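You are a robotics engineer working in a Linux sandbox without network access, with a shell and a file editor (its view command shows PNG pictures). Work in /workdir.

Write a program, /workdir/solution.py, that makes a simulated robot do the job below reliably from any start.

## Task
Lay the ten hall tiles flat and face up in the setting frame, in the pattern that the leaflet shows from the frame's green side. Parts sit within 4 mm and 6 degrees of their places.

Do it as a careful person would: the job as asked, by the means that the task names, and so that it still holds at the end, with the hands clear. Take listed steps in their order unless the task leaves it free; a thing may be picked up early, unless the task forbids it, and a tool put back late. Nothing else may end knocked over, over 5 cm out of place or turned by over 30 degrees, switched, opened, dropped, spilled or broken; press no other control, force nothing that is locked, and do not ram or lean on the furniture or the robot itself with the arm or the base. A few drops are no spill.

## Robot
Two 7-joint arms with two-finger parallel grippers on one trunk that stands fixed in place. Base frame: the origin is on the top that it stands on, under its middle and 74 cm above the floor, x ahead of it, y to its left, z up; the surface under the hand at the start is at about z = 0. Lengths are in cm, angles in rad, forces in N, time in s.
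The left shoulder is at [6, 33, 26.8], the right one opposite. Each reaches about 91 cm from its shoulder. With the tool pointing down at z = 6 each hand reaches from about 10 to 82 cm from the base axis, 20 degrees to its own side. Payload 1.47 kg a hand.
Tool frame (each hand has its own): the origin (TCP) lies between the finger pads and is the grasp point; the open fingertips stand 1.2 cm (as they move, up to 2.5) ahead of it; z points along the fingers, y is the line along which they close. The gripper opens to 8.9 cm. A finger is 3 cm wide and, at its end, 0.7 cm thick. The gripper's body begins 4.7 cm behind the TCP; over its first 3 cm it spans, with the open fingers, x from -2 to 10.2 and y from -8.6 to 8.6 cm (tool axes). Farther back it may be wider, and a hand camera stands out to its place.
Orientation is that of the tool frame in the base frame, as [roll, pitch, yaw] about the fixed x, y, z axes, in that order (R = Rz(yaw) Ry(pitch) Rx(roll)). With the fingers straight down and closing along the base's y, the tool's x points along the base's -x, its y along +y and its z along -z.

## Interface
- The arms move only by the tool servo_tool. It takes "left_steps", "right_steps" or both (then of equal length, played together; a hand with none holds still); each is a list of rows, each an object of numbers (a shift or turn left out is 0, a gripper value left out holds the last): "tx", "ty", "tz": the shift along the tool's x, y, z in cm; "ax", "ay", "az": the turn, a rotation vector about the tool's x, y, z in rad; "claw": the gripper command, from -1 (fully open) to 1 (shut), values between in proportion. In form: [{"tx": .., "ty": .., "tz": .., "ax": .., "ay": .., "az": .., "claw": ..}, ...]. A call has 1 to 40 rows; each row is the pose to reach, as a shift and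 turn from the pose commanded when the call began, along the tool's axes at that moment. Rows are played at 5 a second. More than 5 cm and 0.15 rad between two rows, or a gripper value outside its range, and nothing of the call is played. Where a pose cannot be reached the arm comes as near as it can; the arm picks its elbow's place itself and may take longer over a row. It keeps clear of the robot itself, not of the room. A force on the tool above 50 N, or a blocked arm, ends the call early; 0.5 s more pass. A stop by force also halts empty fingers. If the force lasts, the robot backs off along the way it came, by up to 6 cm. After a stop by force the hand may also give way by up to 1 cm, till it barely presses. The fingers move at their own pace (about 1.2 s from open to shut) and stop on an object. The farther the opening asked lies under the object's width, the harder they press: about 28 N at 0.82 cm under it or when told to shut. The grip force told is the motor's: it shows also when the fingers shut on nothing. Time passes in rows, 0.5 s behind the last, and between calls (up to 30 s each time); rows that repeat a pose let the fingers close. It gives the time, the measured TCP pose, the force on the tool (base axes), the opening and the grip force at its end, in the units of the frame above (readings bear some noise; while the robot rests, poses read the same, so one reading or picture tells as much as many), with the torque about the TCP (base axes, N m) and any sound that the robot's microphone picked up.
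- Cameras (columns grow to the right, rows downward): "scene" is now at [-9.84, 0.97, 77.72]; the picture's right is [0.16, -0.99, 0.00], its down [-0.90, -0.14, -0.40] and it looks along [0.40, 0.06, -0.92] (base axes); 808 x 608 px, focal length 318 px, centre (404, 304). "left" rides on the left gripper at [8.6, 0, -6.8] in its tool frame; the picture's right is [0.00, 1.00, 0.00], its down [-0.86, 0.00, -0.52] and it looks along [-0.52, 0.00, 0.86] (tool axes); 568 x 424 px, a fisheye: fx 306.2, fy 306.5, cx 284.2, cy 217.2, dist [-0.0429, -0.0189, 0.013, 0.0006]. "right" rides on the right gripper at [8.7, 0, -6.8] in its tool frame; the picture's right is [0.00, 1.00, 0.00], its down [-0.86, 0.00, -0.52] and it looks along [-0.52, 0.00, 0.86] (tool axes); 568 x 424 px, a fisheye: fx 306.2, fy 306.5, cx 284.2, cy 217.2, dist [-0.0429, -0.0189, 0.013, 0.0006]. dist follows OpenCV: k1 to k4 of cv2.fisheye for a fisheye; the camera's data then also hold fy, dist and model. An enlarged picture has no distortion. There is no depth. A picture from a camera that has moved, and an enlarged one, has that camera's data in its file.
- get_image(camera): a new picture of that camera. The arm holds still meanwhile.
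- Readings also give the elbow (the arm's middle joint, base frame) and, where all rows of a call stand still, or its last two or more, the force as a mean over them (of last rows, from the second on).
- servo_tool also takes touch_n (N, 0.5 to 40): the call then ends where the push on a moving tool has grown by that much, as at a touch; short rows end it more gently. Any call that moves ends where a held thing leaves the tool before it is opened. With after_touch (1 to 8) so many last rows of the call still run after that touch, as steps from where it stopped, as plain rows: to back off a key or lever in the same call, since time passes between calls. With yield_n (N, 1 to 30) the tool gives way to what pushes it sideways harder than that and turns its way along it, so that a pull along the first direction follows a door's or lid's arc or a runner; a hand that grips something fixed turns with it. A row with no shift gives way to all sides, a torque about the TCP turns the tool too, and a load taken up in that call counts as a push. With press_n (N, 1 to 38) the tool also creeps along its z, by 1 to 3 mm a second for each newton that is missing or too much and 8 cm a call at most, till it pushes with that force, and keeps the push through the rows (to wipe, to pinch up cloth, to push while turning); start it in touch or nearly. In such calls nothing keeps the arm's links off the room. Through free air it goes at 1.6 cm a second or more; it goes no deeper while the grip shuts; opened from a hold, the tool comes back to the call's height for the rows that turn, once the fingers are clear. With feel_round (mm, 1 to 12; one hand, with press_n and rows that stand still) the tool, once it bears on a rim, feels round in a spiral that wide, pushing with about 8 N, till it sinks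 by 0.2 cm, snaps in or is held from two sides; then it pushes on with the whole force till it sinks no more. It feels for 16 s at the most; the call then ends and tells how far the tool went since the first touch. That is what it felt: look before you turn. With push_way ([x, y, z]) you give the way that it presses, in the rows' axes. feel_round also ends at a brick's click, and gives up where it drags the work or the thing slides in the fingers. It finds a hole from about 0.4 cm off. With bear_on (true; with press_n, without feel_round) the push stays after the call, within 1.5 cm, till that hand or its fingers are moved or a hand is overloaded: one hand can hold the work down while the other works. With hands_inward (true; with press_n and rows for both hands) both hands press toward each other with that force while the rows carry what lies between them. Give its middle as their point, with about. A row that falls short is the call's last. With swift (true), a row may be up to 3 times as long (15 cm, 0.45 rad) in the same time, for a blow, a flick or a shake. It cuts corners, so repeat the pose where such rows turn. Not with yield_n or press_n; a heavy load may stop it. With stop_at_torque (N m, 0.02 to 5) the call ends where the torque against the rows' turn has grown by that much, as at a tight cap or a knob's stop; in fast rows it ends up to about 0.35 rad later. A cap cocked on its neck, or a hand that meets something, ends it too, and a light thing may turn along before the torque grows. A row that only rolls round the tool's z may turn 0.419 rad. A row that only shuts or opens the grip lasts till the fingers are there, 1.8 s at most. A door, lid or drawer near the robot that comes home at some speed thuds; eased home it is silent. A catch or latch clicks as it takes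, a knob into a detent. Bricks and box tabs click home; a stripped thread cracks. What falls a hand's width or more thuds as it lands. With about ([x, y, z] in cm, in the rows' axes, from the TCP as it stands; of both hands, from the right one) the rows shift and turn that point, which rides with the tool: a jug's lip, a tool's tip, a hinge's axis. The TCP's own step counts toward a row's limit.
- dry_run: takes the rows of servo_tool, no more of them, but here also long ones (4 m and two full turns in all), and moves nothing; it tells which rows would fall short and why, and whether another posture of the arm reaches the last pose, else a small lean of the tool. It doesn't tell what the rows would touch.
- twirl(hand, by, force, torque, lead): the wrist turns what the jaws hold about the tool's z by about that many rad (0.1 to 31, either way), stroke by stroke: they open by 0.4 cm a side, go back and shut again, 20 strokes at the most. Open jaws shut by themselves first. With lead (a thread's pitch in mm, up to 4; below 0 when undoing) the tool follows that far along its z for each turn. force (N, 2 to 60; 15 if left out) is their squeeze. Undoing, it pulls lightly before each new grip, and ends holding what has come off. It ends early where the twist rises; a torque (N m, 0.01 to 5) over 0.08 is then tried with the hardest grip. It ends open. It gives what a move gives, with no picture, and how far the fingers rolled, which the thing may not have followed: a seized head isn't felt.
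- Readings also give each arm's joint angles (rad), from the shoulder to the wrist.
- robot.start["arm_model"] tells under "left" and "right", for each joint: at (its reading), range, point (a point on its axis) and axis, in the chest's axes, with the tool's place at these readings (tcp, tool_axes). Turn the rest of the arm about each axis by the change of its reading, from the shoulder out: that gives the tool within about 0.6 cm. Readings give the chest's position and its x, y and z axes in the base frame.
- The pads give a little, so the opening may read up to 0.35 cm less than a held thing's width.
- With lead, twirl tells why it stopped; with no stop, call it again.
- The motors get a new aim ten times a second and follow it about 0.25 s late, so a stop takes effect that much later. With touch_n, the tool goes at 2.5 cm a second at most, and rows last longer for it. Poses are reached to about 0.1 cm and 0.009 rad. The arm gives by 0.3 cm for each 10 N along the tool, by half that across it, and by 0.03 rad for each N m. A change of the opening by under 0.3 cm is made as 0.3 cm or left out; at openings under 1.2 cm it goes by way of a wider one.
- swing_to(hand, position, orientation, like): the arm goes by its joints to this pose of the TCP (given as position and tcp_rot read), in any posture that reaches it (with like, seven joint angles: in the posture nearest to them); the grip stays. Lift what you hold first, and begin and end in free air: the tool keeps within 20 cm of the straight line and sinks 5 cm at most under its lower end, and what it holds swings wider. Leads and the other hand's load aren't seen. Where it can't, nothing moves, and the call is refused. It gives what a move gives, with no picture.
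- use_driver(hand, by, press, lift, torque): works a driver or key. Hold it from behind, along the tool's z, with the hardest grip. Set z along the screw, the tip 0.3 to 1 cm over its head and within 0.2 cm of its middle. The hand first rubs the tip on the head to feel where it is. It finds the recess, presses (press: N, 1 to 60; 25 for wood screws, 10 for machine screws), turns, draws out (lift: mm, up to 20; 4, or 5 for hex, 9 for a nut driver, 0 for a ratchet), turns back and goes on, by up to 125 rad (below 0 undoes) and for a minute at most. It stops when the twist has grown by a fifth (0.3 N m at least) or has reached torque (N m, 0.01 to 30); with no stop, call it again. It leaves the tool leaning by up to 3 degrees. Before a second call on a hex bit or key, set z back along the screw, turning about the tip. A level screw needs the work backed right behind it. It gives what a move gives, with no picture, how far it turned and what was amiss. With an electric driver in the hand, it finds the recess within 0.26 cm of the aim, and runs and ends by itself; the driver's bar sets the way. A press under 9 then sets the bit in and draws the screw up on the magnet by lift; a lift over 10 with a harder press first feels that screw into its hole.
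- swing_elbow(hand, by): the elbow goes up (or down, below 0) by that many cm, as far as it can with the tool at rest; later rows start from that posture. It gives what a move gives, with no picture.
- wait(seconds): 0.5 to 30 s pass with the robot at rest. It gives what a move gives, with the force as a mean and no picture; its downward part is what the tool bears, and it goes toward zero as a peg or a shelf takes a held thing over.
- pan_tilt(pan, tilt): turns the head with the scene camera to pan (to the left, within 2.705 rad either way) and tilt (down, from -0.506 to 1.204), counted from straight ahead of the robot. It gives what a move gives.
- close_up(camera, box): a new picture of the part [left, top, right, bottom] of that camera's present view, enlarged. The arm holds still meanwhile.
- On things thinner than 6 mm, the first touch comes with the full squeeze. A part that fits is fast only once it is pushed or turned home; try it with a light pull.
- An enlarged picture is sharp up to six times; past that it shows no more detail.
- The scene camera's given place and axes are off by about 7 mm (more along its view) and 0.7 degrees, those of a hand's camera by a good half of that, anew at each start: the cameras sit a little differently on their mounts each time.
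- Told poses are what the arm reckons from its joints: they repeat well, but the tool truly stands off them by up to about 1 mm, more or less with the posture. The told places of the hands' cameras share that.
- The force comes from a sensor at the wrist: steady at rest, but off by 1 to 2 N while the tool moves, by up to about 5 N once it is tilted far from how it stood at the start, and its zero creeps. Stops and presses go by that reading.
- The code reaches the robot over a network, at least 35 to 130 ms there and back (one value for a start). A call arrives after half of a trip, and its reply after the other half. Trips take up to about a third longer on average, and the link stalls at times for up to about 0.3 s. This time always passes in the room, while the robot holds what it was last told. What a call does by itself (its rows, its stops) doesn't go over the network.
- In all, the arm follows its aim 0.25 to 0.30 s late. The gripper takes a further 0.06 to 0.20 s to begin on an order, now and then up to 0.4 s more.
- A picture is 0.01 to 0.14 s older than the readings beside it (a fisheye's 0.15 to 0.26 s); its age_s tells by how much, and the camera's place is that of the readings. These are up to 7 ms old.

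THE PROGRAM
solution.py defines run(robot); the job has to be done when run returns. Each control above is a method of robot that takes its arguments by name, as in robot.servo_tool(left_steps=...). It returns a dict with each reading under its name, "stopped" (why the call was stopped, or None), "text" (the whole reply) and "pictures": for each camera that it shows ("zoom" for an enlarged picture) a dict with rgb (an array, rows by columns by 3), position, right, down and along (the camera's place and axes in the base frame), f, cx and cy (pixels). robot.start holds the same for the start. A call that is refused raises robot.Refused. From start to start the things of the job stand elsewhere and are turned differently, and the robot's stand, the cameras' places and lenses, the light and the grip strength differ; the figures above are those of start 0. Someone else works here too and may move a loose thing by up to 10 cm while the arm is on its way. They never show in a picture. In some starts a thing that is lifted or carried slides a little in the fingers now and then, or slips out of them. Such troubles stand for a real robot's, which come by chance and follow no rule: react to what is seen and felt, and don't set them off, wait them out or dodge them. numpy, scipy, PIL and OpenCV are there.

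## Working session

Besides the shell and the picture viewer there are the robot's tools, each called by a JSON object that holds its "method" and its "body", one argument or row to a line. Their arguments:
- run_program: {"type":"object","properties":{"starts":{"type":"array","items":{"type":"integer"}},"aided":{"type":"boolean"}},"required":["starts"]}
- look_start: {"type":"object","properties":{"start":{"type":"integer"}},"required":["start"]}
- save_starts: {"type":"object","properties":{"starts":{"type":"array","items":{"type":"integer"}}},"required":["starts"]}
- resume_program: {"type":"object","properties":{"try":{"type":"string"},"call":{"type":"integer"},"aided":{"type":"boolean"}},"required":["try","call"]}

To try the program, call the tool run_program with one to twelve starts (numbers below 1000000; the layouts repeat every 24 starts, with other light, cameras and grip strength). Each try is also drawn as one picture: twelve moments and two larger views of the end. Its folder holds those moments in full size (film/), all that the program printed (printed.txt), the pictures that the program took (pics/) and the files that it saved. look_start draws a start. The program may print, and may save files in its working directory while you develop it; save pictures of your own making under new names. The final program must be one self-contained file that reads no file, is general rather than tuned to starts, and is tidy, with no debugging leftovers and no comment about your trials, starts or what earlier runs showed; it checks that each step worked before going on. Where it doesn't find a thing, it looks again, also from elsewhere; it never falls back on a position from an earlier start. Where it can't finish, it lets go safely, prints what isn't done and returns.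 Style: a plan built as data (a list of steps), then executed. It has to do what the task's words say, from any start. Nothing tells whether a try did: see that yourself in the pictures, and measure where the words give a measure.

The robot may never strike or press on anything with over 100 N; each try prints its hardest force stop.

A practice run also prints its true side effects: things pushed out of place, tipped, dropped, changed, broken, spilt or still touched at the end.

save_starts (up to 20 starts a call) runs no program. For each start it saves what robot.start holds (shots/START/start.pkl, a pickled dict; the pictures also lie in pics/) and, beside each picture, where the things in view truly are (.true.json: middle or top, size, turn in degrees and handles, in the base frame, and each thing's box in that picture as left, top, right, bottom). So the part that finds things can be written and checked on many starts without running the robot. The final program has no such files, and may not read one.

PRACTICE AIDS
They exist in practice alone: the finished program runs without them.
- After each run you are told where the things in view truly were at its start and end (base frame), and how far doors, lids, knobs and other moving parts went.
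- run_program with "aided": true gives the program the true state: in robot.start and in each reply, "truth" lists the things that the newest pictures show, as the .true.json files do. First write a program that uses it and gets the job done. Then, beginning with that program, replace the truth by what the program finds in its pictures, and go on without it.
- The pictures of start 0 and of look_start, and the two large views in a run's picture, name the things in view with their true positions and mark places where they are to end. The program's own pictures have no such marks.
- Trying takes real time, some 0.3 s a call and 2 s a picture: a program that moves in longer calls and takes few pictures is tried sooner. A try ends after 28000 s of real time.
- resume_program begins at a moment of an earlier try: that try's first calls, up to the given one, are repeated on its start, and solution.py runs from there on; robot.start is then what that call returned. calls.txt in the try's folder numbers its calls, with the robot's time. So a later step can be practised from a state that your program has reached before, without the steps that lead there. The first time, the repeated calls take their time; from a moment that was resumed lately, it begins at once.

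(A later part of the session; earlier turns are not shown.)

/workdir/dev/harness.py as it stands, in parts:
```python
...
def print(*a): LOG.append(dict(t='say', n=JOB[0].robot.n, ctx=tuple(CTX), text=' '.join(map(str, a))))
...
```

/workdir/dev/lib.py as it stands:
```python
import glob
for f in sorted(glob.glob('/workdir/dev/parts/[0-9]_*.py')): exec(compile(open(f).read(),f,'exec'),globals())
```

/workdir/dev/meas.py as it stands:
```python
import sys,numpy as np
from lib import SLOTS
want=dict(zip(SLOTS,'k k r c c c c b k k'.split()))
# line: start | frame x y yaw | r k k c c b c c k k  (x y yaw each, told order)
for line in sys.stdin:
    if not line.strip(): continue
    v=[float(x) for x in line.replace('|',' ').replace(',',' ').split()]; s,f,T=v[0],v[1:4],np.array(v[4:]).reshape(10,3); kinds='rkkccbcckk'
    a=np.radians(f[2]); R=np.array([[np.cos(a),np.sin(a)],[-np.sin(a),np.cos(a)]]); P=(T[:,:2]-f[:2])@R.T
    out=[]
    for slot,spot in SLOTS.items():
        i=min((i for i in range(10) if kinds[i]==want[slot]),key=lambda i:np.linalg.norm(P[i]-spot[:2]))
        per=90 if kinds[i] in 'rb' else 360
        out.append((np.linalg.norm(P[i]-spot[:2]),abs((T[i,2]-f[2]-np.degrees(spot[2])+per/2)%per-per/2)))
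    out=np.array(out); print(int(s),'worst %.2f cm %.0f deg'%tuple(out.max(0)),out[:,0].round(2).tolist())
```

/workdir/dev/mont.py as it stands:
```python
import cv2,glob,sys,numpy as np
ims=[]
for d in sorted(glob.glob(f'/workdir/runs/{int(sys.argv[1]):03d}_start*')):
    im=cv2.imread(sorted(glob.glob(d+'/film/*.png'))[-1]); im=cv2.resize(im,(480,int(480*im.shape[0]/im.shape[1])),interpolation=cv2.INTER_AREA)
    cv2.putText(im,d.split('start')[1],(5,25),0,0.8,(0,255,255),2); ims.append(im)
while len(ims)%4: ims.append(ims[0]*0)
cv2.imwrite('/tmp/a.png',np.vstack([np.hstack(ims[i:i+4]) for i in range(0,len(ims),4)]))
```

View /tmp/a.png

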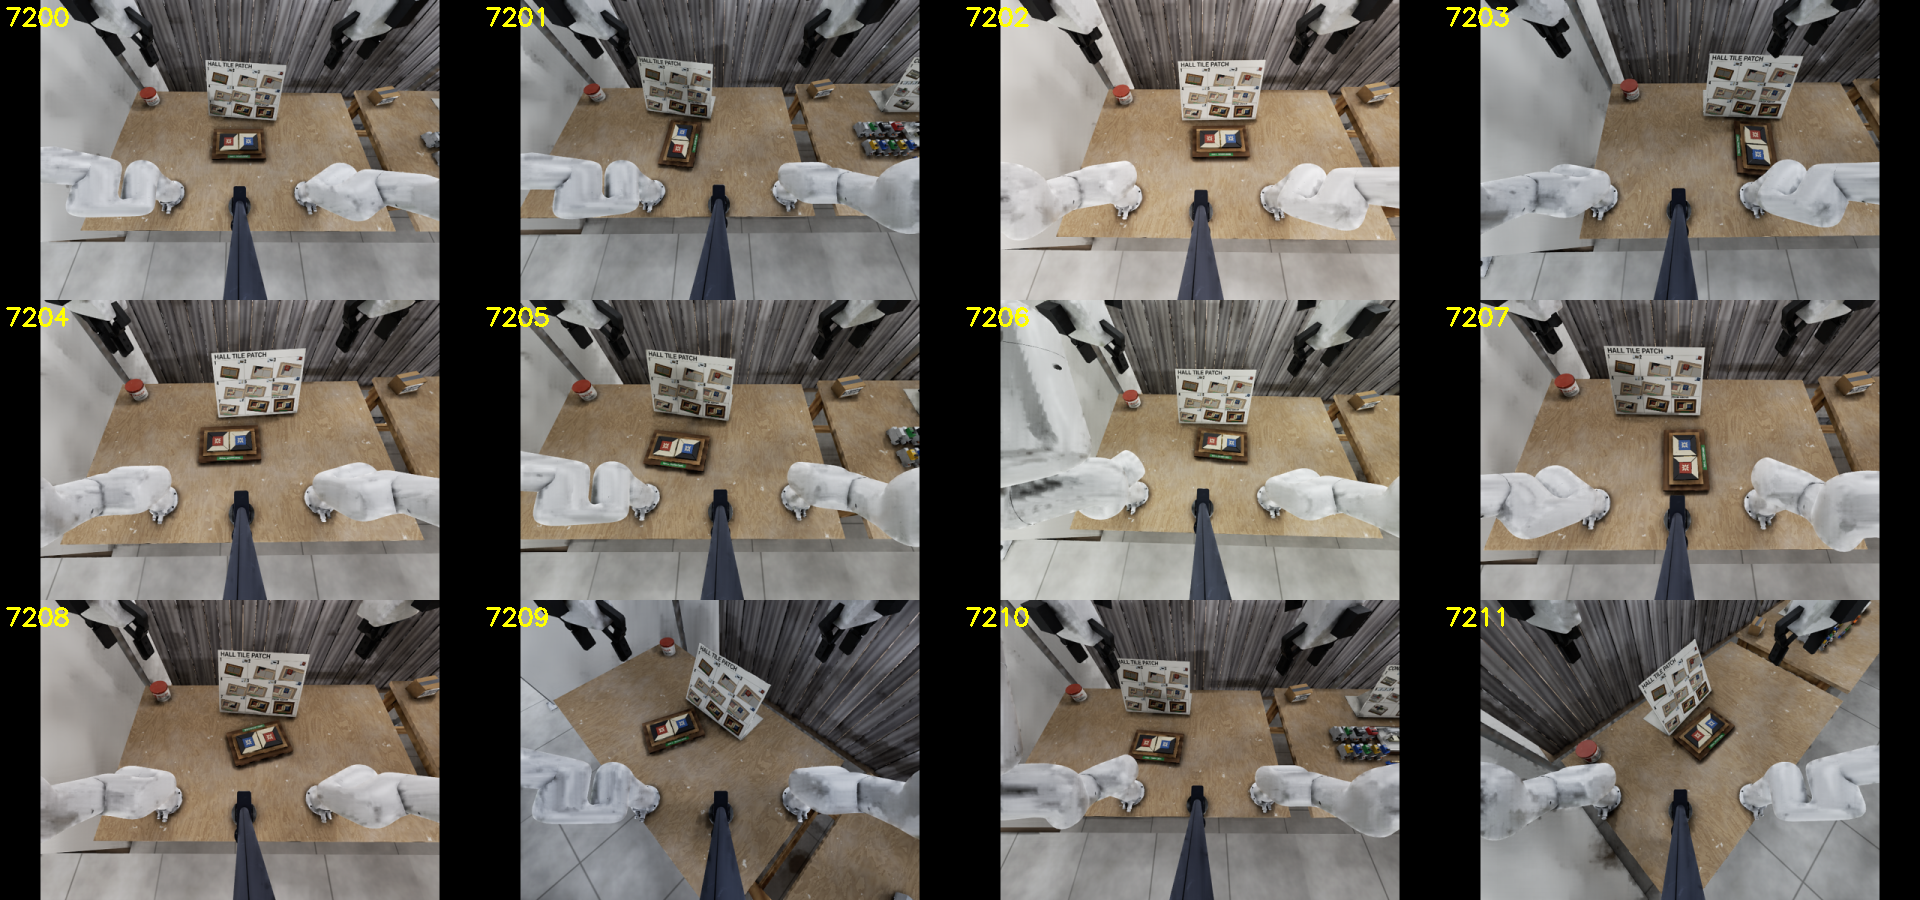

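{"method": "run_program", "body": {
  "starts": [7212,7213,7214,7215,7216,7217,7218,7219,7220,7221,7222,7223]
}}

```text
start 7212: the program ran to its end; ended at 457 s after 331 calls; force stops 0; side effects: none; picture: runs/036_start7212/film.png
truly, at the start (base frame, cm): tile setting frame middle [43.7, -31.6, 1.3], turned 49.0 degrees; red flower tile middle [76.1, -27.2, 0.8], turned 62.0 degrees; black mitred tile middle [21.7, 0.1, 0.8], turned -57.0 degrees; black mitred tile middle [69.9, -56.1, 0.8], turned 41.0 degrees; cream mitred tile middle [44.5, -54.2, 0.8], turned -113.0 degrees; cream mitred tile middle [34.4, -6.0, 0.8], turned -4.0 degrees; blue flower tile middle [28.3, -13.6, 0.8], turned -73.0 degrees; cream mitred tile middle [7.9, -18.3, 0.8], turned -23.0 degrees; cream mitred tile middle [73.4, -45.8, 0.8], turned 124.0 degrees; black mitred tile middle [20.0, -18.8, 0.8], turned -71.0 degrees; black mitred tile middle [58.5, -43.4, 0.8], turned 92.0 degrees; hall tile leaflet middle [61.5, 0.1, 13.3], turned -43.0 degrees
truly, at the end (base frame, cm): tile setting frame middle [43.7, -31.6, 1.3], turned 49.0 degrees; red flower tile middle [40.0, -35.7, 2.7], turned 49.0 degrees; black mitred tile middle [49.8, -24.6, 2.7], turned 139.0 degrees; black mitred tile middle [50.2, -29.9, 2.7], turned 48.0 degrees; cream mitred tile middle [42.6, -32.8, 2.7], turned 138.0 degrees; cream mitred tile middle [43.0, -38.2, 2.7], turned 49.0 degrees; blue flower tile middle [47.2, -27.5, 2.7], turned -41.0 degrees; cream mitred tile middle [44.3, -25.0, 2.7], turned -131.0 degrees; cream mitred tile middle [44.7, -30.4, 2.7], turned -41.0 degrees; black mitred tile middle [37.3, -33.0, 2.7], turned -131.0 degrees; black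 mitred tile middle [37.6, -38.6, 2.7], turned -42.0 degrees
All ten tiles are laid.

start 7213: the program ran to its end; ended at 567 s after 406 calls; force stops 0; side effects: none; picture: runs/036_start7213/film.png
truly, at the start (base frame, cm): tile setting frame middle [33.2, -9.7, 1.3], turned -102.0 degrees; red flower tile middle [28.4, -51.4, 0.8], turned -25.0 degrees; black mitred tile middle [11.2, 1.1, 0.8], turned 139.0 degrees; black mitred tile middle [56.8, -37.9, 0.8], turned -90.0 degrees; cream mitred tile middle [15.5, -18.9, 0.8], turned 83.0 degrees; cream mitred tile middle [31.0, 32.5, 0.8], turned 164.0 degrees; blue flower tile middle [28.6, 21.5, 0.8], turned 117.0 degrees; cream mitred tile middle [13.8, 18.6, 0.8], turned -167.0 degrees; cream mitred tile middle [7.8, -53.7, 0.8], turned -87.0 degrees; black mitred tile middle [18.1, 30.6, 0.8], turned 153.0 degrees; black mitred tile middle [23.6, -33.3, 0.8], turned -147.0 degrees; hall tile leaflet middle [59.2, -5.8, 13.3], turned -86.0 degrees
truly, at the end (base frame, cm): tile setting frame middle [33.2, -9.7, 1.3], turned -102.0 degrees; red flower tile middle [34.4, -4.3, 2.7], turned 78.0 degrees; black mitred tile middle [38.1, -5.0, 2.7], turned 78.0 degrees; black mitred tile middle [35.0, -0.6, 2.7], turned 168.0 degrees; cream mitred tile middle [33.0, -11.2, 2.7], turned 168.0 degrees; cream mitred tile middle [30.6, -3.7, 2.7], turned -102.0 degrees; blue flower tile middle [32.2, -14.9, 2.7], turned 77.0 degrees; cream mitred tile middle [36.0, -15.6, 2.7], turned 78.0 degrees; cream mitred tile middle [33.8, -8.3, 2.7], turned -11.0 degrees; black mitred tile middle [28.3, -14.0, 2.7], turned -101.0 degrees; black mitred tile middle [31.3, -18.6, 2.7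], turned -13.0 degrees
Trying again: the right arm has no way there
Trying again: the right arm has no way there
Trying again: the left arm falls short of the cream tile
All ten tiles are laid.

start 7214: the program ran to its end; ended at 527 s after 378 calls; force stops 0; side effects: none; picture: runs/036_start7214/film.png
truly, at the start (base frame, cm): tile setting frame middle [32.8, 14.2, 1.3], turned -88.0 degrees; red flower tile middle [44.3, -20.8, 0.8], turned -152.0 degrees; black mitred tile middle [31.4, 35.8, 0.8], turned 118.0 degrees; black mitred tile middle [43.2, -10.3, 0.8], turned -117.0 degrees; cream mitred tile middle [30.7, -8.6, 0.8], turned -95.0 degrees; cream mitred tile middle [21.7, 43.1, 0.8], turned -43.0 degrees; blue flower tile middle [48.7, 48.7, 0.8], turned -13.0 degrees; cream mitred tile middle [4.1, 45.0, 0.8], turned 87.0 degrees; cream mitred tile middle [19.7, -16.0, 0.8], turned 43.0 degrees; black mitred tile middle [15.7, 26.9, 0.8], turned -117.0 degrees; black mitred tile middle [36.1, -33.0, 0.8], turned 44.0 degrees; hall tile leaflet middle [58.8, 8.6, 13.3], turned -87.0 degrees
truly, at the end (base frame, cm): tile setting frame middle [32.8, 14.2, 1.3], turned -88.0 degrees; red flower tile middle [32.8, 19.8, 2.7], turned -89.0 degrees; black mitred tile middle [32.7, 23.6, 2.7], turned -178.0 degrees; black mitred tile middle [36.6, 19.8, 2.7], turned 92.0 degrees; cream mitred tile middle [32.9, 15.8, 2.7], turned 3.0 degrees; cream mitred tile middle [32.9, 12.7, 2.7], turned -179.0 degrees; blue flower tile middle [33.1, 8.9, 2.7], turned 1.0 degrees; cream mitred tile middle [36.9, 9.0, 2.7], turned 92.0 degrees; cream mitred tile middle [28.8, 19.7, 2.7], turned -88.0 degrees; black mitred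 tile middle [29.2, 8.9, 2.7], turned -87.0 degrees; black mitred tile middle [33.3, 5.1, 2.7], turned 1.0 degrees
All ten tiles are laid.

start 7215: the program ran to its end; ended at 524 s after 382 calls; force stops 0; side effects: none; picture: runs/036_start7215/film.png
truly, at the start (base frame, cm): tile setting frame middle [32.1, -11.5, 1.3], turned 99.0 degrees; red flower tile middle [16.2, -21.5, 0.8], turned 176.0 degrees; black mitred tile middle [9.9, 10.6, 0.8], turned 87.0 degrees; black mitred tile middle [16.4, -42.0, 0.8], turned -117.0 degrees; cream mitred tile middle [36.1, -55.4, 0.8], turned -99.0 degrees; cream mitred tile middle [25.1, 31.3, 0.8], turned 50.0 degrees; blue flower tile middle [45.8, 23.4, 0.8], turned 80.0 degrees; cream mitred tile middle [18.0, 16.5, 0.8], turned -84.0 degrees; cream mitred tile middle [32.9, -36.4, 0.8], turned 77.0 degrees; black mitred tile middle [32.9, 11.7, 0.8], turned -1.0 degrees; black mitred tile middle [30.0, -52.7, 0.8], turned -88.0 degrees; hall tile leaflet middle [61.7, -0.6, 13.3], turned -94.0 degrees
truly, at the end (base frame, cm): tile setting frame middle [32.1, -11.5, 1.3], turned 99.0 degrees; red flower tile middle [32.9, -17.0, 2.7], turned 100.0 degrees; black mitred tile middle [30.4, -2.4, 2.7], turned -170.0 degrees; black mitred tile middle [35.0, -5.4, 2.7], turned 100.0 degrees; cream mitred tile middle [27.3, -6.9, 2.7], turned -80.0 degrees; cream mitred tile middle [32.0, -9.9, 2.7], turned 9.0 degrees; blue flower tile middle [31.3, -6.2, 2.7], turned 10.0 degrees; cream mitred tile middle [32.3, -13.2, 2.7], turned -170.0 degrees; cream mitred tile middle [36.8, -16.1, 2.7], turned 100.0 degrees; black mitred tile middle [33.7, -20.7, 2.7], turned 9.0 degrees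; black mitred tile middle [29.2, -17.7, 2.7], turned -81.0 degrees
Trying again: the left arm falls short of the cream tile
All ten tiles are laid.

start 7216: the program ran to its end; ended at 619 s after 427 calls; force stops 0; side effects: none; picture: runs/036_start7216/film.png
truly, at the start (base frame, cm): tile setting frame middle [35.2, -3.1, 1.3], turned -94.0 degrees; red flower tile middle [13.3, -12.9, 0.8], turned 81.0 degrees; black mitred tile middle [19.2, 19.8, 0.8], turned -81.0 degrees; black mitred tile middle [32.6, -41.6, 0.8], turned 179.0 degrees; cream mitred tile middle [21.2, -26.2, 0.8], turned -53.0 degrees; cream mitred tile middle [42.1, 41.2, 0.8], turned 15.0 degrees; blue flower tile middle [36.7, 30.2, 0.8], turned -52.0 degrees; cream mitred tile middle [42.4, 18.0, 0.8], turned -160.0 degrees; cream mitred tile middle [10.7, -0.2, 0.8], turned -91.0 degrees; black mitred tile middle [6.7, 20.3, 0.8], turned -159.0 degrees; black mitred tile middle [37.9, -31.7, 0.8], turned -179.0 degrees; hall tile leaflet middle [60.8, 6.2, 13.3], turned -91.0 degrees
truly, at the end (base frame, cm): tile setting frame middle [35.2, -3.1, 1.3], turned -94.0 degrees; red flower tile middle [35.7, 2.4, 2.7], turned 87.0 degrees; black mitred tile middle [39.5, 2.1, 2.7], turned 86.0 degrees; black mitred tile middle [34.5, -12.3, 2.7], turned -3.0 degrees; cream mitred tile middle [31.7, 2.6, 2.7], turned -94.0 degrees; cream mitred tile middle [38.7, -8.6, 2.7], turned 86.0 degrees; blue flower tile middle [34.9, -8.4, 2.7], turned 176.0 degrees; cream mitred tile middle [35.5, -1.5, 2.7], turned -4.0 degrees; cream mitred tile middle [35.0, -4.6, 2.7], turned 176.0 degrees; black mitred tile middle [31.1, -8.2, 2.7], turned -94.0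 degrees; black mitred tile middle [36.0, 6.2, 2.7], turned 176.0 degrees
Trying again: the grip on the red tile failed
All ten tiles are laid.

start 7217: the program ran to its end; ended at 529 s after 384 calls; force stops 0; side effects: none; picture: runs/036_start7217/film.png
truly, at the start (base frame, cm): tile setting frame middle [27.4, 0.4, 1.3], turned 122.0 degrees; red flower tile middle [47.4, -25.2, 0.8], turned -13.0 degrees; black mitred tile middle [31.1, 25.9, 0.8], turned -107.0 degrees; black mitred tile middle [42.1, -37.3, 0.8], turned -7.0 degrees; cream mitred tile middle [17.5, -23.1, 0.8], turned -136.0 degrees; cream mitred tile middle [15.9, 22.4, 0.8], turned 162.0 degrees; blue flower tile middle [33.2, 37.0, 0.8], turned -17.0 degrees; cream mitred tile middle [20.8, 46.2, 0.8], turned -104.0 degrees; cream mitred tile middle [28.9, -29.3, 0.8], turned 171.0 degrees; black mitred tile middle [41.8, 49.2, 0.8], turned 33.0 degrees; black mitred tile middle [23.1, -38.3, 0.8], turned 134.0 degrees; hall tile leaflet middle [56.8, 4.0, 13.3], turned -92.0 degrees
truly, at the end (base frame, cm): tile setting frame middle [27.4, 0.4, 1.3], turned 122.0 degrees; red flower tile middle [30.3, -4.4, 2.7], turned 32.0 degrees; black mitred tile middle [32.4, -7.5, 2.7], turned 32.0 degrees; black mitred tile middle [22.4, 7.9, 2.7], turned -149.0 degrees; cream mitred tile middle [21.3, 2.7, 2.7], turned -58.0 degrees; cream mitred tile middle [26.5, 1.6, 2.7], turned 32.0 degrees; blue flower tile middle [24.6, 4.8, 2.7], turned -58.0 degrees; cream mitred tile middle [33.6, -2.2, 2.7], turned 122.0 degrees; cream mitred tile middle [28.3, -1.1, 2.7], turned -148.0 degrees; black mitred tile middle [27.1, -6.4, 2.7], turned -58.0 degrees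; black mitred tile middle [27.9, 6.7, 2.7], turned 123.0 degrees
All ten tiles are laid.

start 7218: the program ran to its end; ended at 518 s after 371 calls; force stops 0; side effects: none; picture: runs/036_start7218/film.png
truly, at the start (base frame, cm): tile setting frame middle [27.4, -14.7, 1.3], turned 47.0 degrees; red flower tile middle [37.0, -48.8, 0.8], turned 97.0 degrees; black mitred tile middle [20.0, 24.7, 0.8], turned 13.0 degrees; black mitred tile middle [52.0, -40.6, 0.8], turned 98.0 degrees; cream mitred tile middle [57.4, -53.1, 0.8], turned 126.0 degrees; cream mitred tile middle [0.7, 13.5, 0.8], turned 143.0 degrees; blue flower tile middle [36.0, 9.2, 0.8], turned 105.0 degrees; cream mitred tile middle [6.4, -19.5, 0.8], turned 137.0 degrees; cream mitred tile middle [38.1, -30.1, 0.8], turned -146.0 degrees; black mitred tile middle [19.6, 9.8, 0.8], turned 101.0 degrees; black mitred tile middle [60.0, -33.7, 0.8], turned 10.0 degrees; hall tile leaflet middle [66.1, -1.4, 13.3], turned -47.0 degrees
truly, at the end (base frame, cm): tile setting frame middle [27.4, -14.7, 1.3], turned 47.0 degrees; red flower tile middle [23.7, -18.6, 2.7], turned 137.0 degrees; black mitred tile middle [34.1, -13.2, 2.7], turned 47.0 degrees; black mitred tile middle [20.9, -15.9, 2.7], turned -133.0 degrees; cream mitred tile middle [26.5, -21.2, 2.7], turned 47.0 degrees; cream mitred tile middle [28.6, -13.7, 2.7], turned -43.0 degrees; blue flower tile middle [31.0, -10.8, 2.7], turned 47.0 degrees; cream mitred tile middle [28.1, -8.3, 2.7], turned -133.0 degrees; cream mitred tile middle [26.4, -15.7, 2.7], turned 137.0 degrees; black mitred tile middle [21.1, -21.4, 2.7], turned -43.0 degrees; black mitred tile middle [33.5, -7.8,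 2.7], turned 137.0 degrees
Trying again: the black tile is not where it was
All ten tiles are laid.

start 7219: the program ran to its end; ended at 509 s after 377 calls; force stops 0; side effects: none; picture: runs/036_start7219/film.png
truly, at the start (base frame, cm): tile setting frame middle [34.4, -3.4, 1.3], turned -99.0 degrees; red flower tile middle [13.3, -7.0, 0.8], turned -169.0 degrees; black mitred tile middle [40.0, 20.4, 0.8], turned -71.0 degrees; black mitred tile middle [32.9, -32.0, 0.8], turned 104.0 degrees; cream mitred tile middle [35.7, -22.7, 0.8], turned 172.0 degrees; cream mitred tile middle [12.2, 49.4, 0.8], turned 129.0 degrees; blue flower tile middle [34.5, 33.0, 0.8], turned 77.0 degrees; cream mitred tile middle [28.2, 47.0, 0.8], turned -163.0 degrees; cream mitred tile middle [9.5, -19.4, 0.8], turned -154.0 degrees; black mitred tile middle [18.9, 21.9, 0.8], turned -99.0 degrees; black mitred tile middle [49.4, -33.9, 0.8], turned -86.0 degrees; hall tile leaflet middle [62.7, -1.2, 13.3], turned -91.0 degrees
truly, at the end (base frame, cm): tile setting frame middle [34.4, -3.4, 1.3], turned -99.0 degrees; red flower tile middle [35.3, 2.0, 2.7], turned 169.0 degrees; black mitred tile middle [36.0, 5.8, 2.7], turned 171.0 degrees; black mitred tile middle [39.2, 1.5, 2.7], turned 81.0 degrees; cream mitred tile middle [34.8, -1.9, 2.7], turned -8.0 degrees; cream mitred tile middle [34.3, -4.9, 2.7], turned 172.0 degrees; blue flower tile middle [33.7, -8.7, 2.7], turned -9.0 degrees; cream mitred tile middle [31.5, 2.5, 2.7], turned -100.0 degrees; cream mitred tile middle [37.5, -9.1, 2.7], turned 81.0 degrees; black mitred tile middle [29.9, -8.1, 2.7], turned -98.0 degrees; black mitred tile middle [33.1, -12.5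, 2.7], turned -9.0 degrees
All ten tiles are laid.

start 7220: the program ran to its end; ended at 498 s after 363 calls; force stops 0; side effects: none; picture: runs/036_start7220/film.png
truly, at the start (base frame, cm): tile setting frame middle [34.7, 10.6, 1.3], turned -80.0 degrees; red flower tile middle [43.1, -11.7, 0.8], turned 64.0 degrees; black mitred tile middle [27.5, 44.1, 0.8], turned 117.0 degrees; black mitred tile middle [5.2, -18.5, 0.8], turned -156.0 degrees; cream mitred tile middle [5.0, 10.6, 0.8], turned -30.0 degrees; cream mitred tile middle [43.4, 60.7, 0.8], turned 128.0 degrees; blue flower tile middle [36.4, 45.2, 0.8], turned -155.0 degrees; cream mitred tile middle [22.1, 62.5, 0.8], turned 11.0 degrees; cream mitred tile middle [30.1, -20.8, 0.8], turned 139.0 degrees; black mitred tile middle [15.5, 13.5, 0.8], turned -105.0 degrees; black mitred tile middle [54.5, -12.9, 0.8], turned 166.0 degrees; hall tile leaflet middle [59.3, 24.5, 13.3], turned -89.0 degrees
truly, at the end (base frame, cm): tile setting frame middle [34.7, 10.6, 1.3], turned -80.0 degrees; red flower tile middle [34.0, 16.1, 2.7], turned 99.0 degrees; black mitred tile middle [36.4, 1.6, 2.7], turned 10.0 degrees; black mitred tile middle [31.9, 4.6, 2.7], turned -80.0 degrees; cream mitred tile middle [39.5, 6.0, 2.7], turned 100.0 degrees; cream mitred tile middle [34.9, 9.1, 2.7], turned -170.0 degrees; blue flower tile middle [35.6, 5.4, 2.7], turned 99.0 degrees; cream mitred tile middle [30.1, 15.3, 2.7], turned -80.0 degrees; cream mitred tile middle [34.6, 12.2, 2.7], turned 10.0 degrees; black mitred tile middle [37.7, 16.8, 2.7], turned 100.0 degrees; black mitred tile middle [33.1, 19.8, 2.7], turned -170.0 degrees
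Trying again: the black tile lies otherwise than it seemed
All ten tiles are laid.

start 7221: the program ran to its end; ended at 709 s after 503 calls; force stops 0; side effects: none; picture: runs/036_start7221/film.png
truly, at the start (base frame, cm): tile setting frame middle [38.2, -9.8, 1.3], turned -53.0 degrees; red flower tile middle [63.2, -25.7, 0.8], turned -148.0 degrees; black mitred tile middle [16.8, -17.0, 0.8], turned 175.0 degrees; black mitred tile middle [66.9, -42.0, 0.8], turned -15.0 degrees; cream mitred tile middle [23.7, -39.2, 0.8], turned -178.0 degrees; cream mitred tile middle [29.0, 20.3, 0.8], turned -125.0 degrees; blue flower tile middle [10.0, 3.0, 0.8], turned -38.0 degrees; cream mitred tile middle [-4.7, 11.6, 0.8], turned -174.0 degrees; cream mitred tile middle [48.1, -39.8, 0.8], turned 144.0 degrees; black mitred tile middle [27.1, -23.0, 0.8], turned 149.0 degrees; black mitred tile middle [31.9, -52.0, 0.8], turned -67.0 degrees; hall tile leaflet middle [61.2, 1.3, 13.3], turned -41.0 degrees
truly, at the end (base frame, cm): tile setting frame middle [38.2, -9.8, 1.3], turned -53.0 degrees; red flower tile middle [35.0, -5.3, 2.7], turned -53.0 degrees; black mitred tile middle [38.3, -16.3, 2.7], turned -53.0 degrees; black mitred tile middle [43.8, -16.9, 2.7], turned 37.0 degrees; cream mitred tile middle [44.4, -11.6, 2.7], turned 127.0 degrees; cream mitred tile middle [31.9, -7.8, 2.7], turned -54.0 degrees; blue flower tile middle [41.4, -13.9, 2.7], turned -53.0 degrees; cream mitred tile middle [39.1, -10.9, 2.7], turned -143.0 degrees; cream mitred tile middle [37.3, -8.5, 2.7], turned 37.0 degrees; black mitred tile middle [32.5, -2.3, 2.7], turned -143.0 degrees; black mitred tile middle [37.9, -2.9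, 2.7], turned 126.0 degrees
Trying again: the cream tile slipped out of the fingers
Trying again: the left arm has no way there
Trying again: the cream tile slipped out of the fingers
Trying again: the black tile slipped out of the fingers
Trying again: the black tile slipped out of the fingers
All ten tiles are laid.

start 7222: the program ran to its end; ended at 502 s after 362 calls; force stops 0; side effects: none; picture: runs/036_start7222/film.png
truly, at the start (base frame, cm): tile setting frame middle [36.3, 31.7, 1.3], turned -9.0 degrees; red flower tile middle [18.9, -13.1, 0.8], turned 128.0 degrees; black mitred tile middle [23.9, 76.2, 0.8], turned 15.0 degrees; black mitred tile middle [12.2, 19.0, 0.8], turned 12.0 degrees; cream mitred tile middle [51.9, 4.3, 0.8], turned 121.0 degrees; cream mitred tile middle [39.8, 47.6, 0.8], turned 12.0 degrees; blue flower tile middle [47.0, 55.0, 0.8], turned 175.0 degrees; cream mitred tile middle [23.9, 69.1, 0.8], turned 2.0 degrees; cream mitred tile middle [20.6, 9.2, 0.8], turned -102.0 degrees; black mitred tile middle [12.6, 54.7, 0.8], turned 117.0 degrees; black mitred tile middle [32.3, -13.4, 0.8], turned 24.0 degrees; hall tile leaflet middle [65.9, 32.4, 13.3], turned -89.0 degrees
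truly, at the end (base frame, cm): tile setting frame middle [36.3, 31.7, 1.3], turned -9.0 degrees; red flower tile middle [31.0, 32.6, 2.7], turned 171.0 degrees; black mitred tile middle [45.4, 30.6, 2.7], turned 82.0 degrees; black mitred tile middle [41.1, 27.2, 2.7], turned -8.0 degrees; cream mitred tile middle [37.7, 31.5, 2.7], turned -99.0 degrees; cream mitred tile middle [34.7, 32.1, 2.7], turned 82.0 degrees; blue flower tile middle [41.6, 31.0, 2.7], turned 82.0 degrees; cream mitred tile middle [41.9, 34.8, 2.7], turned 171.0 degrees; cream mitred tile middle [30.4, 28.8, 2.7], turned -8.0 degrees; black mitred tile middle [27.1, 33.0, 2.7], turned -99.0 degrees; black mitred tile middle [31.5, 36.4, 2.7], turned 172.0 degrees
All ten tiles are laid.

start 7223: the program ran to its end; ended at 487 s after 359 calls; force stops 0; side effects: none; picture: runs/036_start7223/film.png
truly, at the start (base frame, cm): tile setting frame middle [32.5, -21.8, 1.3], turned 34.0 degrees; red flower tile middle [69.2, -36.6, 0.8], turned 3.0 degrees; black mitred tile middle [14.7, 6.8, 0.8], turned 118.0 degrees; black mitred tile middle [60.5, -58.6, 0.8], turned -176.0 degrees; cream mitred tile middle [53.3, -32.0, 0.8], turned 10.0 degrees; cream mitred tile middle [27.9, 22.3, 0.8], turned 28.0 degrees; blue flower tile middle [32.4, 7.0, 0.8], turned -57.0 degrees; cream mitred tile middle [15.5, -11.5, 0.8], turned 105.0 degrees; cream mitred tile middle [40.4, -40.6, 0.8], turned -121.0 degrees; black mitred tile middle [6.7, -5.9, 0.8], turned -157.0 degrees; black mitred tile middle [56.3, -44.9, 0.8], turned -18.0 degrees; hall tile leaflet middle [58.0, 4.1, 13.3], turned -50.0 degrees
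truly, at the end (base frame, cm): tile setting frame middle [32.5, -21.7, 1.3], turned 34.0 degrees; red flower tile middle [27.9, -24.8, 2.7], turned 34.0 degrees; black mitred tile middle [40.0, -16.4, 2.7], turned 124.0 degrees; black mitred tile middle [25.7, -21.5, 2.7], turned -146.0 degrees; cream mitred tile middle [30.2, -27.9, 2.7], turned 35.0 degrees; cream mitred tile middle [34.7, -15.5, 2.7], turned -146.0 degrees; blue flower tile middle [36.9, -18.7, 2.7], turned -146.0 degrees; cream mitred tile middle [31.0, -22.6, 2.7], turned 124.0 degrees; cream mitred tile middle [33.8, -20.9, 2.7], turned -56.0 degrees; black mitred tile middle [39.2, -21.7, 2.7], turned 34.0 degrees; black mitred tile middle [24.8, -27.0, 2.7], turned -57.0 degrees
Trying again: the black tile is not where it was
Trying again: the black tile lies otherwise than it seemed
All ten tiles are laid.
```

```bash
cd /workdir/dev; cat > m036.txt <<'EOF'
7212|43.7 -31.6 49|40.0 -35.7 49,49.8 -24.6 139,50.2 -29.9 48,42.6 -32.8 138,43.0 -38.2 49,47.2 -27.5 -41,44.3 -25.0 -131,44.7 -30.4 -41,37.3 -33.0 -131,37.6 -38.6 -42
7213|33.2 -9.7 -102|34.4 -4.3 78,38.1 -5.0 78,35.0 -0.6 168,33.0 -11.2 168,30.6 -3.7 -102,32.2 -14.9 77,36.0 -15.6 78,33.8 -8.3 -11,28.3 -14.0 -101,31.3 -18.6 -13
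7214|32.8 14.2 -88|32.8 19.8 -89,32.7 23.6 -178,36.6 19.8 92,32.9 15.8 3,32.9 12.7 -179,33.1 8.9 1,36.9 9.0 92,28.8 19.7 -88,29.2 8.9 -87,33.3 5.1 1
7215|32.1 -11.5 99|32.9 -17.0 100,30.4 -2.4 -170,35.0 -5.4 100,27.3 -6.9 -80,32.0 -9.9 9,31.3 -6.2 10,32.3 -13.2 -170,36.8 -16.1 100,33.7 -20.7 9,29.2 -17.7 -81
7216|35.2 -3.1 -94|35.7 2.4 87,39.5 2.1 86,34.5 -12.3 -3,31.7 2.6 -94,38.7 -8.6 86,34.9 -8.4 176,35.5 -1.5 -4,35.0 -4.6 176,31.1 -8.2 -94,36.0 6.2 176
7217|27.4 0.4 122|30.3 -4.4 32,32.4 -7.5 32,22.4 7.9 -149,21.3 2.7 -58,26.5 1.6 32,24.6 4.8 -58,33.6 -2.2 122,28.3 -1.1 -148,27.1 -6.4 -58,27.9 6.7 123
7218|27.4 -14.7 47|23.7 -18.6 137,34.1 -13.2 47,20.9 -15.9 -133,26.5 -21.2 47,28.6 -13.7 -43,31.0 -10.8 47,28.1 -8.3 -133,26.4 -15.7 137,21.1 -21.4 -43,33.5 -7.8 137
7219|34.4 -3.4 -99|35.3 2.0 169,36.0 5.8 171,39.2 1.5 81,34.8 -1.9 -8,34.3 -4.9 172,33.7 -8.7 -9,31.5 2.5 -100,37.5 -9.1 81,29.9 -8.1 -98,33.1 -12.5 -9
7220|34.7 10.6 -80|34.0 16.1 99,36.4 1.6 10,31.9 4.6 -80,39.5 6.0 100,34.9 9.1 -170,35.6 5.4 99,30.1 15.3 -80,34.6 12.2 10,37.7 16.8 100,33.1 19.8 -170
7221|38.2 -9.8 -53|35.0 -5.3 -53,38.3 -16.3 -53,43.8 -16.9 37,44.4 -11.6 127,31.9 -7.8 -54,41.4 -13.9 -53,39.1 -10.9 -143,37.3 -8.5 37,32.5 -2.3 -143,37.9 -2.9 126
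7222|36.3 31.7 -9|31.0 32.6 171,45.4 30.6 82,41.1 27.2 -8,37.7 31.5 -99,34.7 32.1 82,41.6 31.0 82,41.9 34.8 171,30.4 28.8 -8,27.1 33.0 -99,31.5 36.4 172
7223|32.5 -21.7 34|27.9 -24.8 34,40.0 -16.4 124,25.7 -21.5 -146,30.2 -27.9 35,34.7 -15.5 -146,36.9 -18.7 -146,31.0 -22.6 124,33.8 -20.9 -56,39.2 -21.7 34,24.8 -27.0 -57
EOF
python3 meas.py < m036.txt | cut -c1-28; python3 mont.py 36; cat ../runs/03[56]_start*/printed.txt | sed -E 's/(black|cream|red|blue|left|right) //g' | sort | uniq -c; grep -l slipped ../runs/03[56]_start*/printed.txt | wc -l; cmp ../solution.py final_035.py && cmp ../solution.py ../runs/036_start7223/solution.py && echo same
```

```text
7212 worst 0.16 cm 1 deg [0.
7213 worst 0.30 cm 1 deg [0.
7214 worst 0.28 cm 1 deg [0.
7215 worst 0.27 cm 1 deg [0.
7216 worst 0.20 cm 1 deg [0.
7217 worst 0.36 cm 1 deg [0.
7218 worst 0.27 cm 0 deg [0.
7219 worst 0.28 cm 2 deg [0.
7220 worst 0.30 cm 1 deg [0.
7221 worst 0.30 cm 1 deg [0.
7222 worst 0.36 cm 1 deg [0.
7223 worst 0.22 cm 1 deg [0.
     24 All ten tiles are laid.
      3 Trying again: the arm falls short of the tile
      4 Trying again: the arm has no way there
      2 Trying again: the grip on the tile failed
      4 Trying again: the tile is not where it was
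      4 Trying again: the tile lies otherwise than it seemed
     16 Trying again: the tile slipped out of the fingers
7
same
```

View /tmp/a.png

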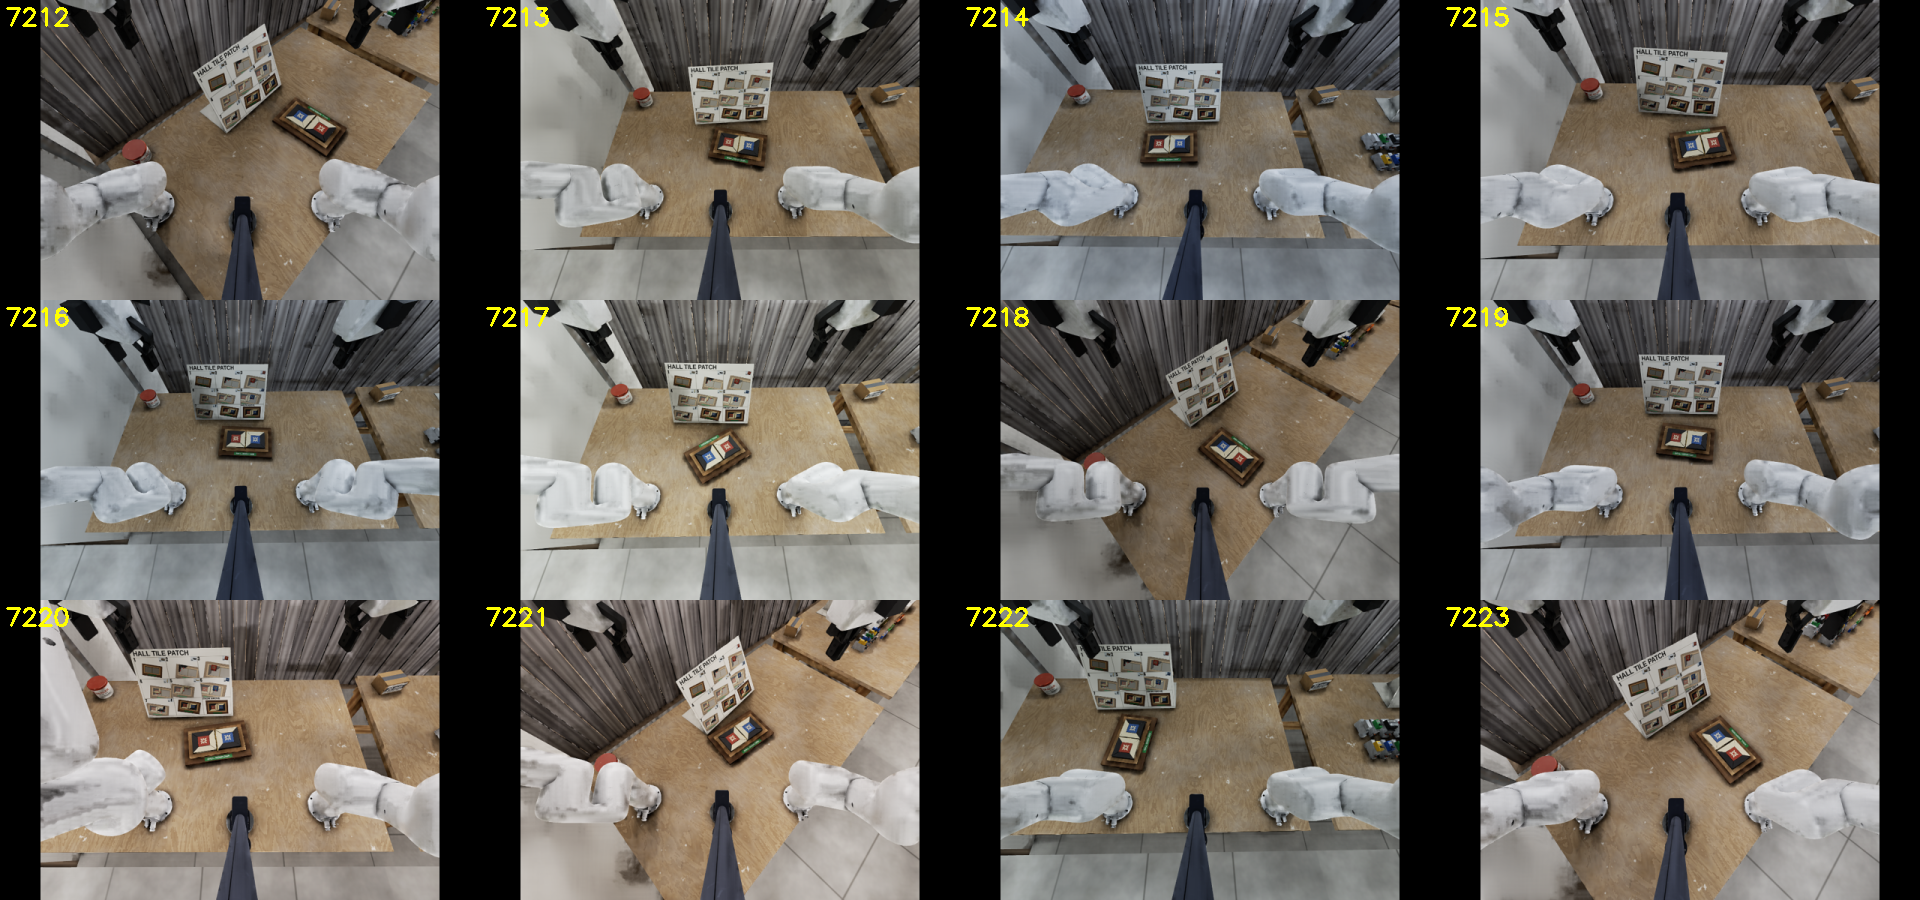

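```bash
cd /workdir && cmp solution.py dev/final_035.py && echo identical && python3 -c "import ast;ast.parse(open('solution.py').read());print('parses')" && wc -l solution.py && grep -nE "open\(|pickle|truth|imread|np\.load|imwrite" solution.py | head
```

```text
identical
parses
2027 solution.py
```

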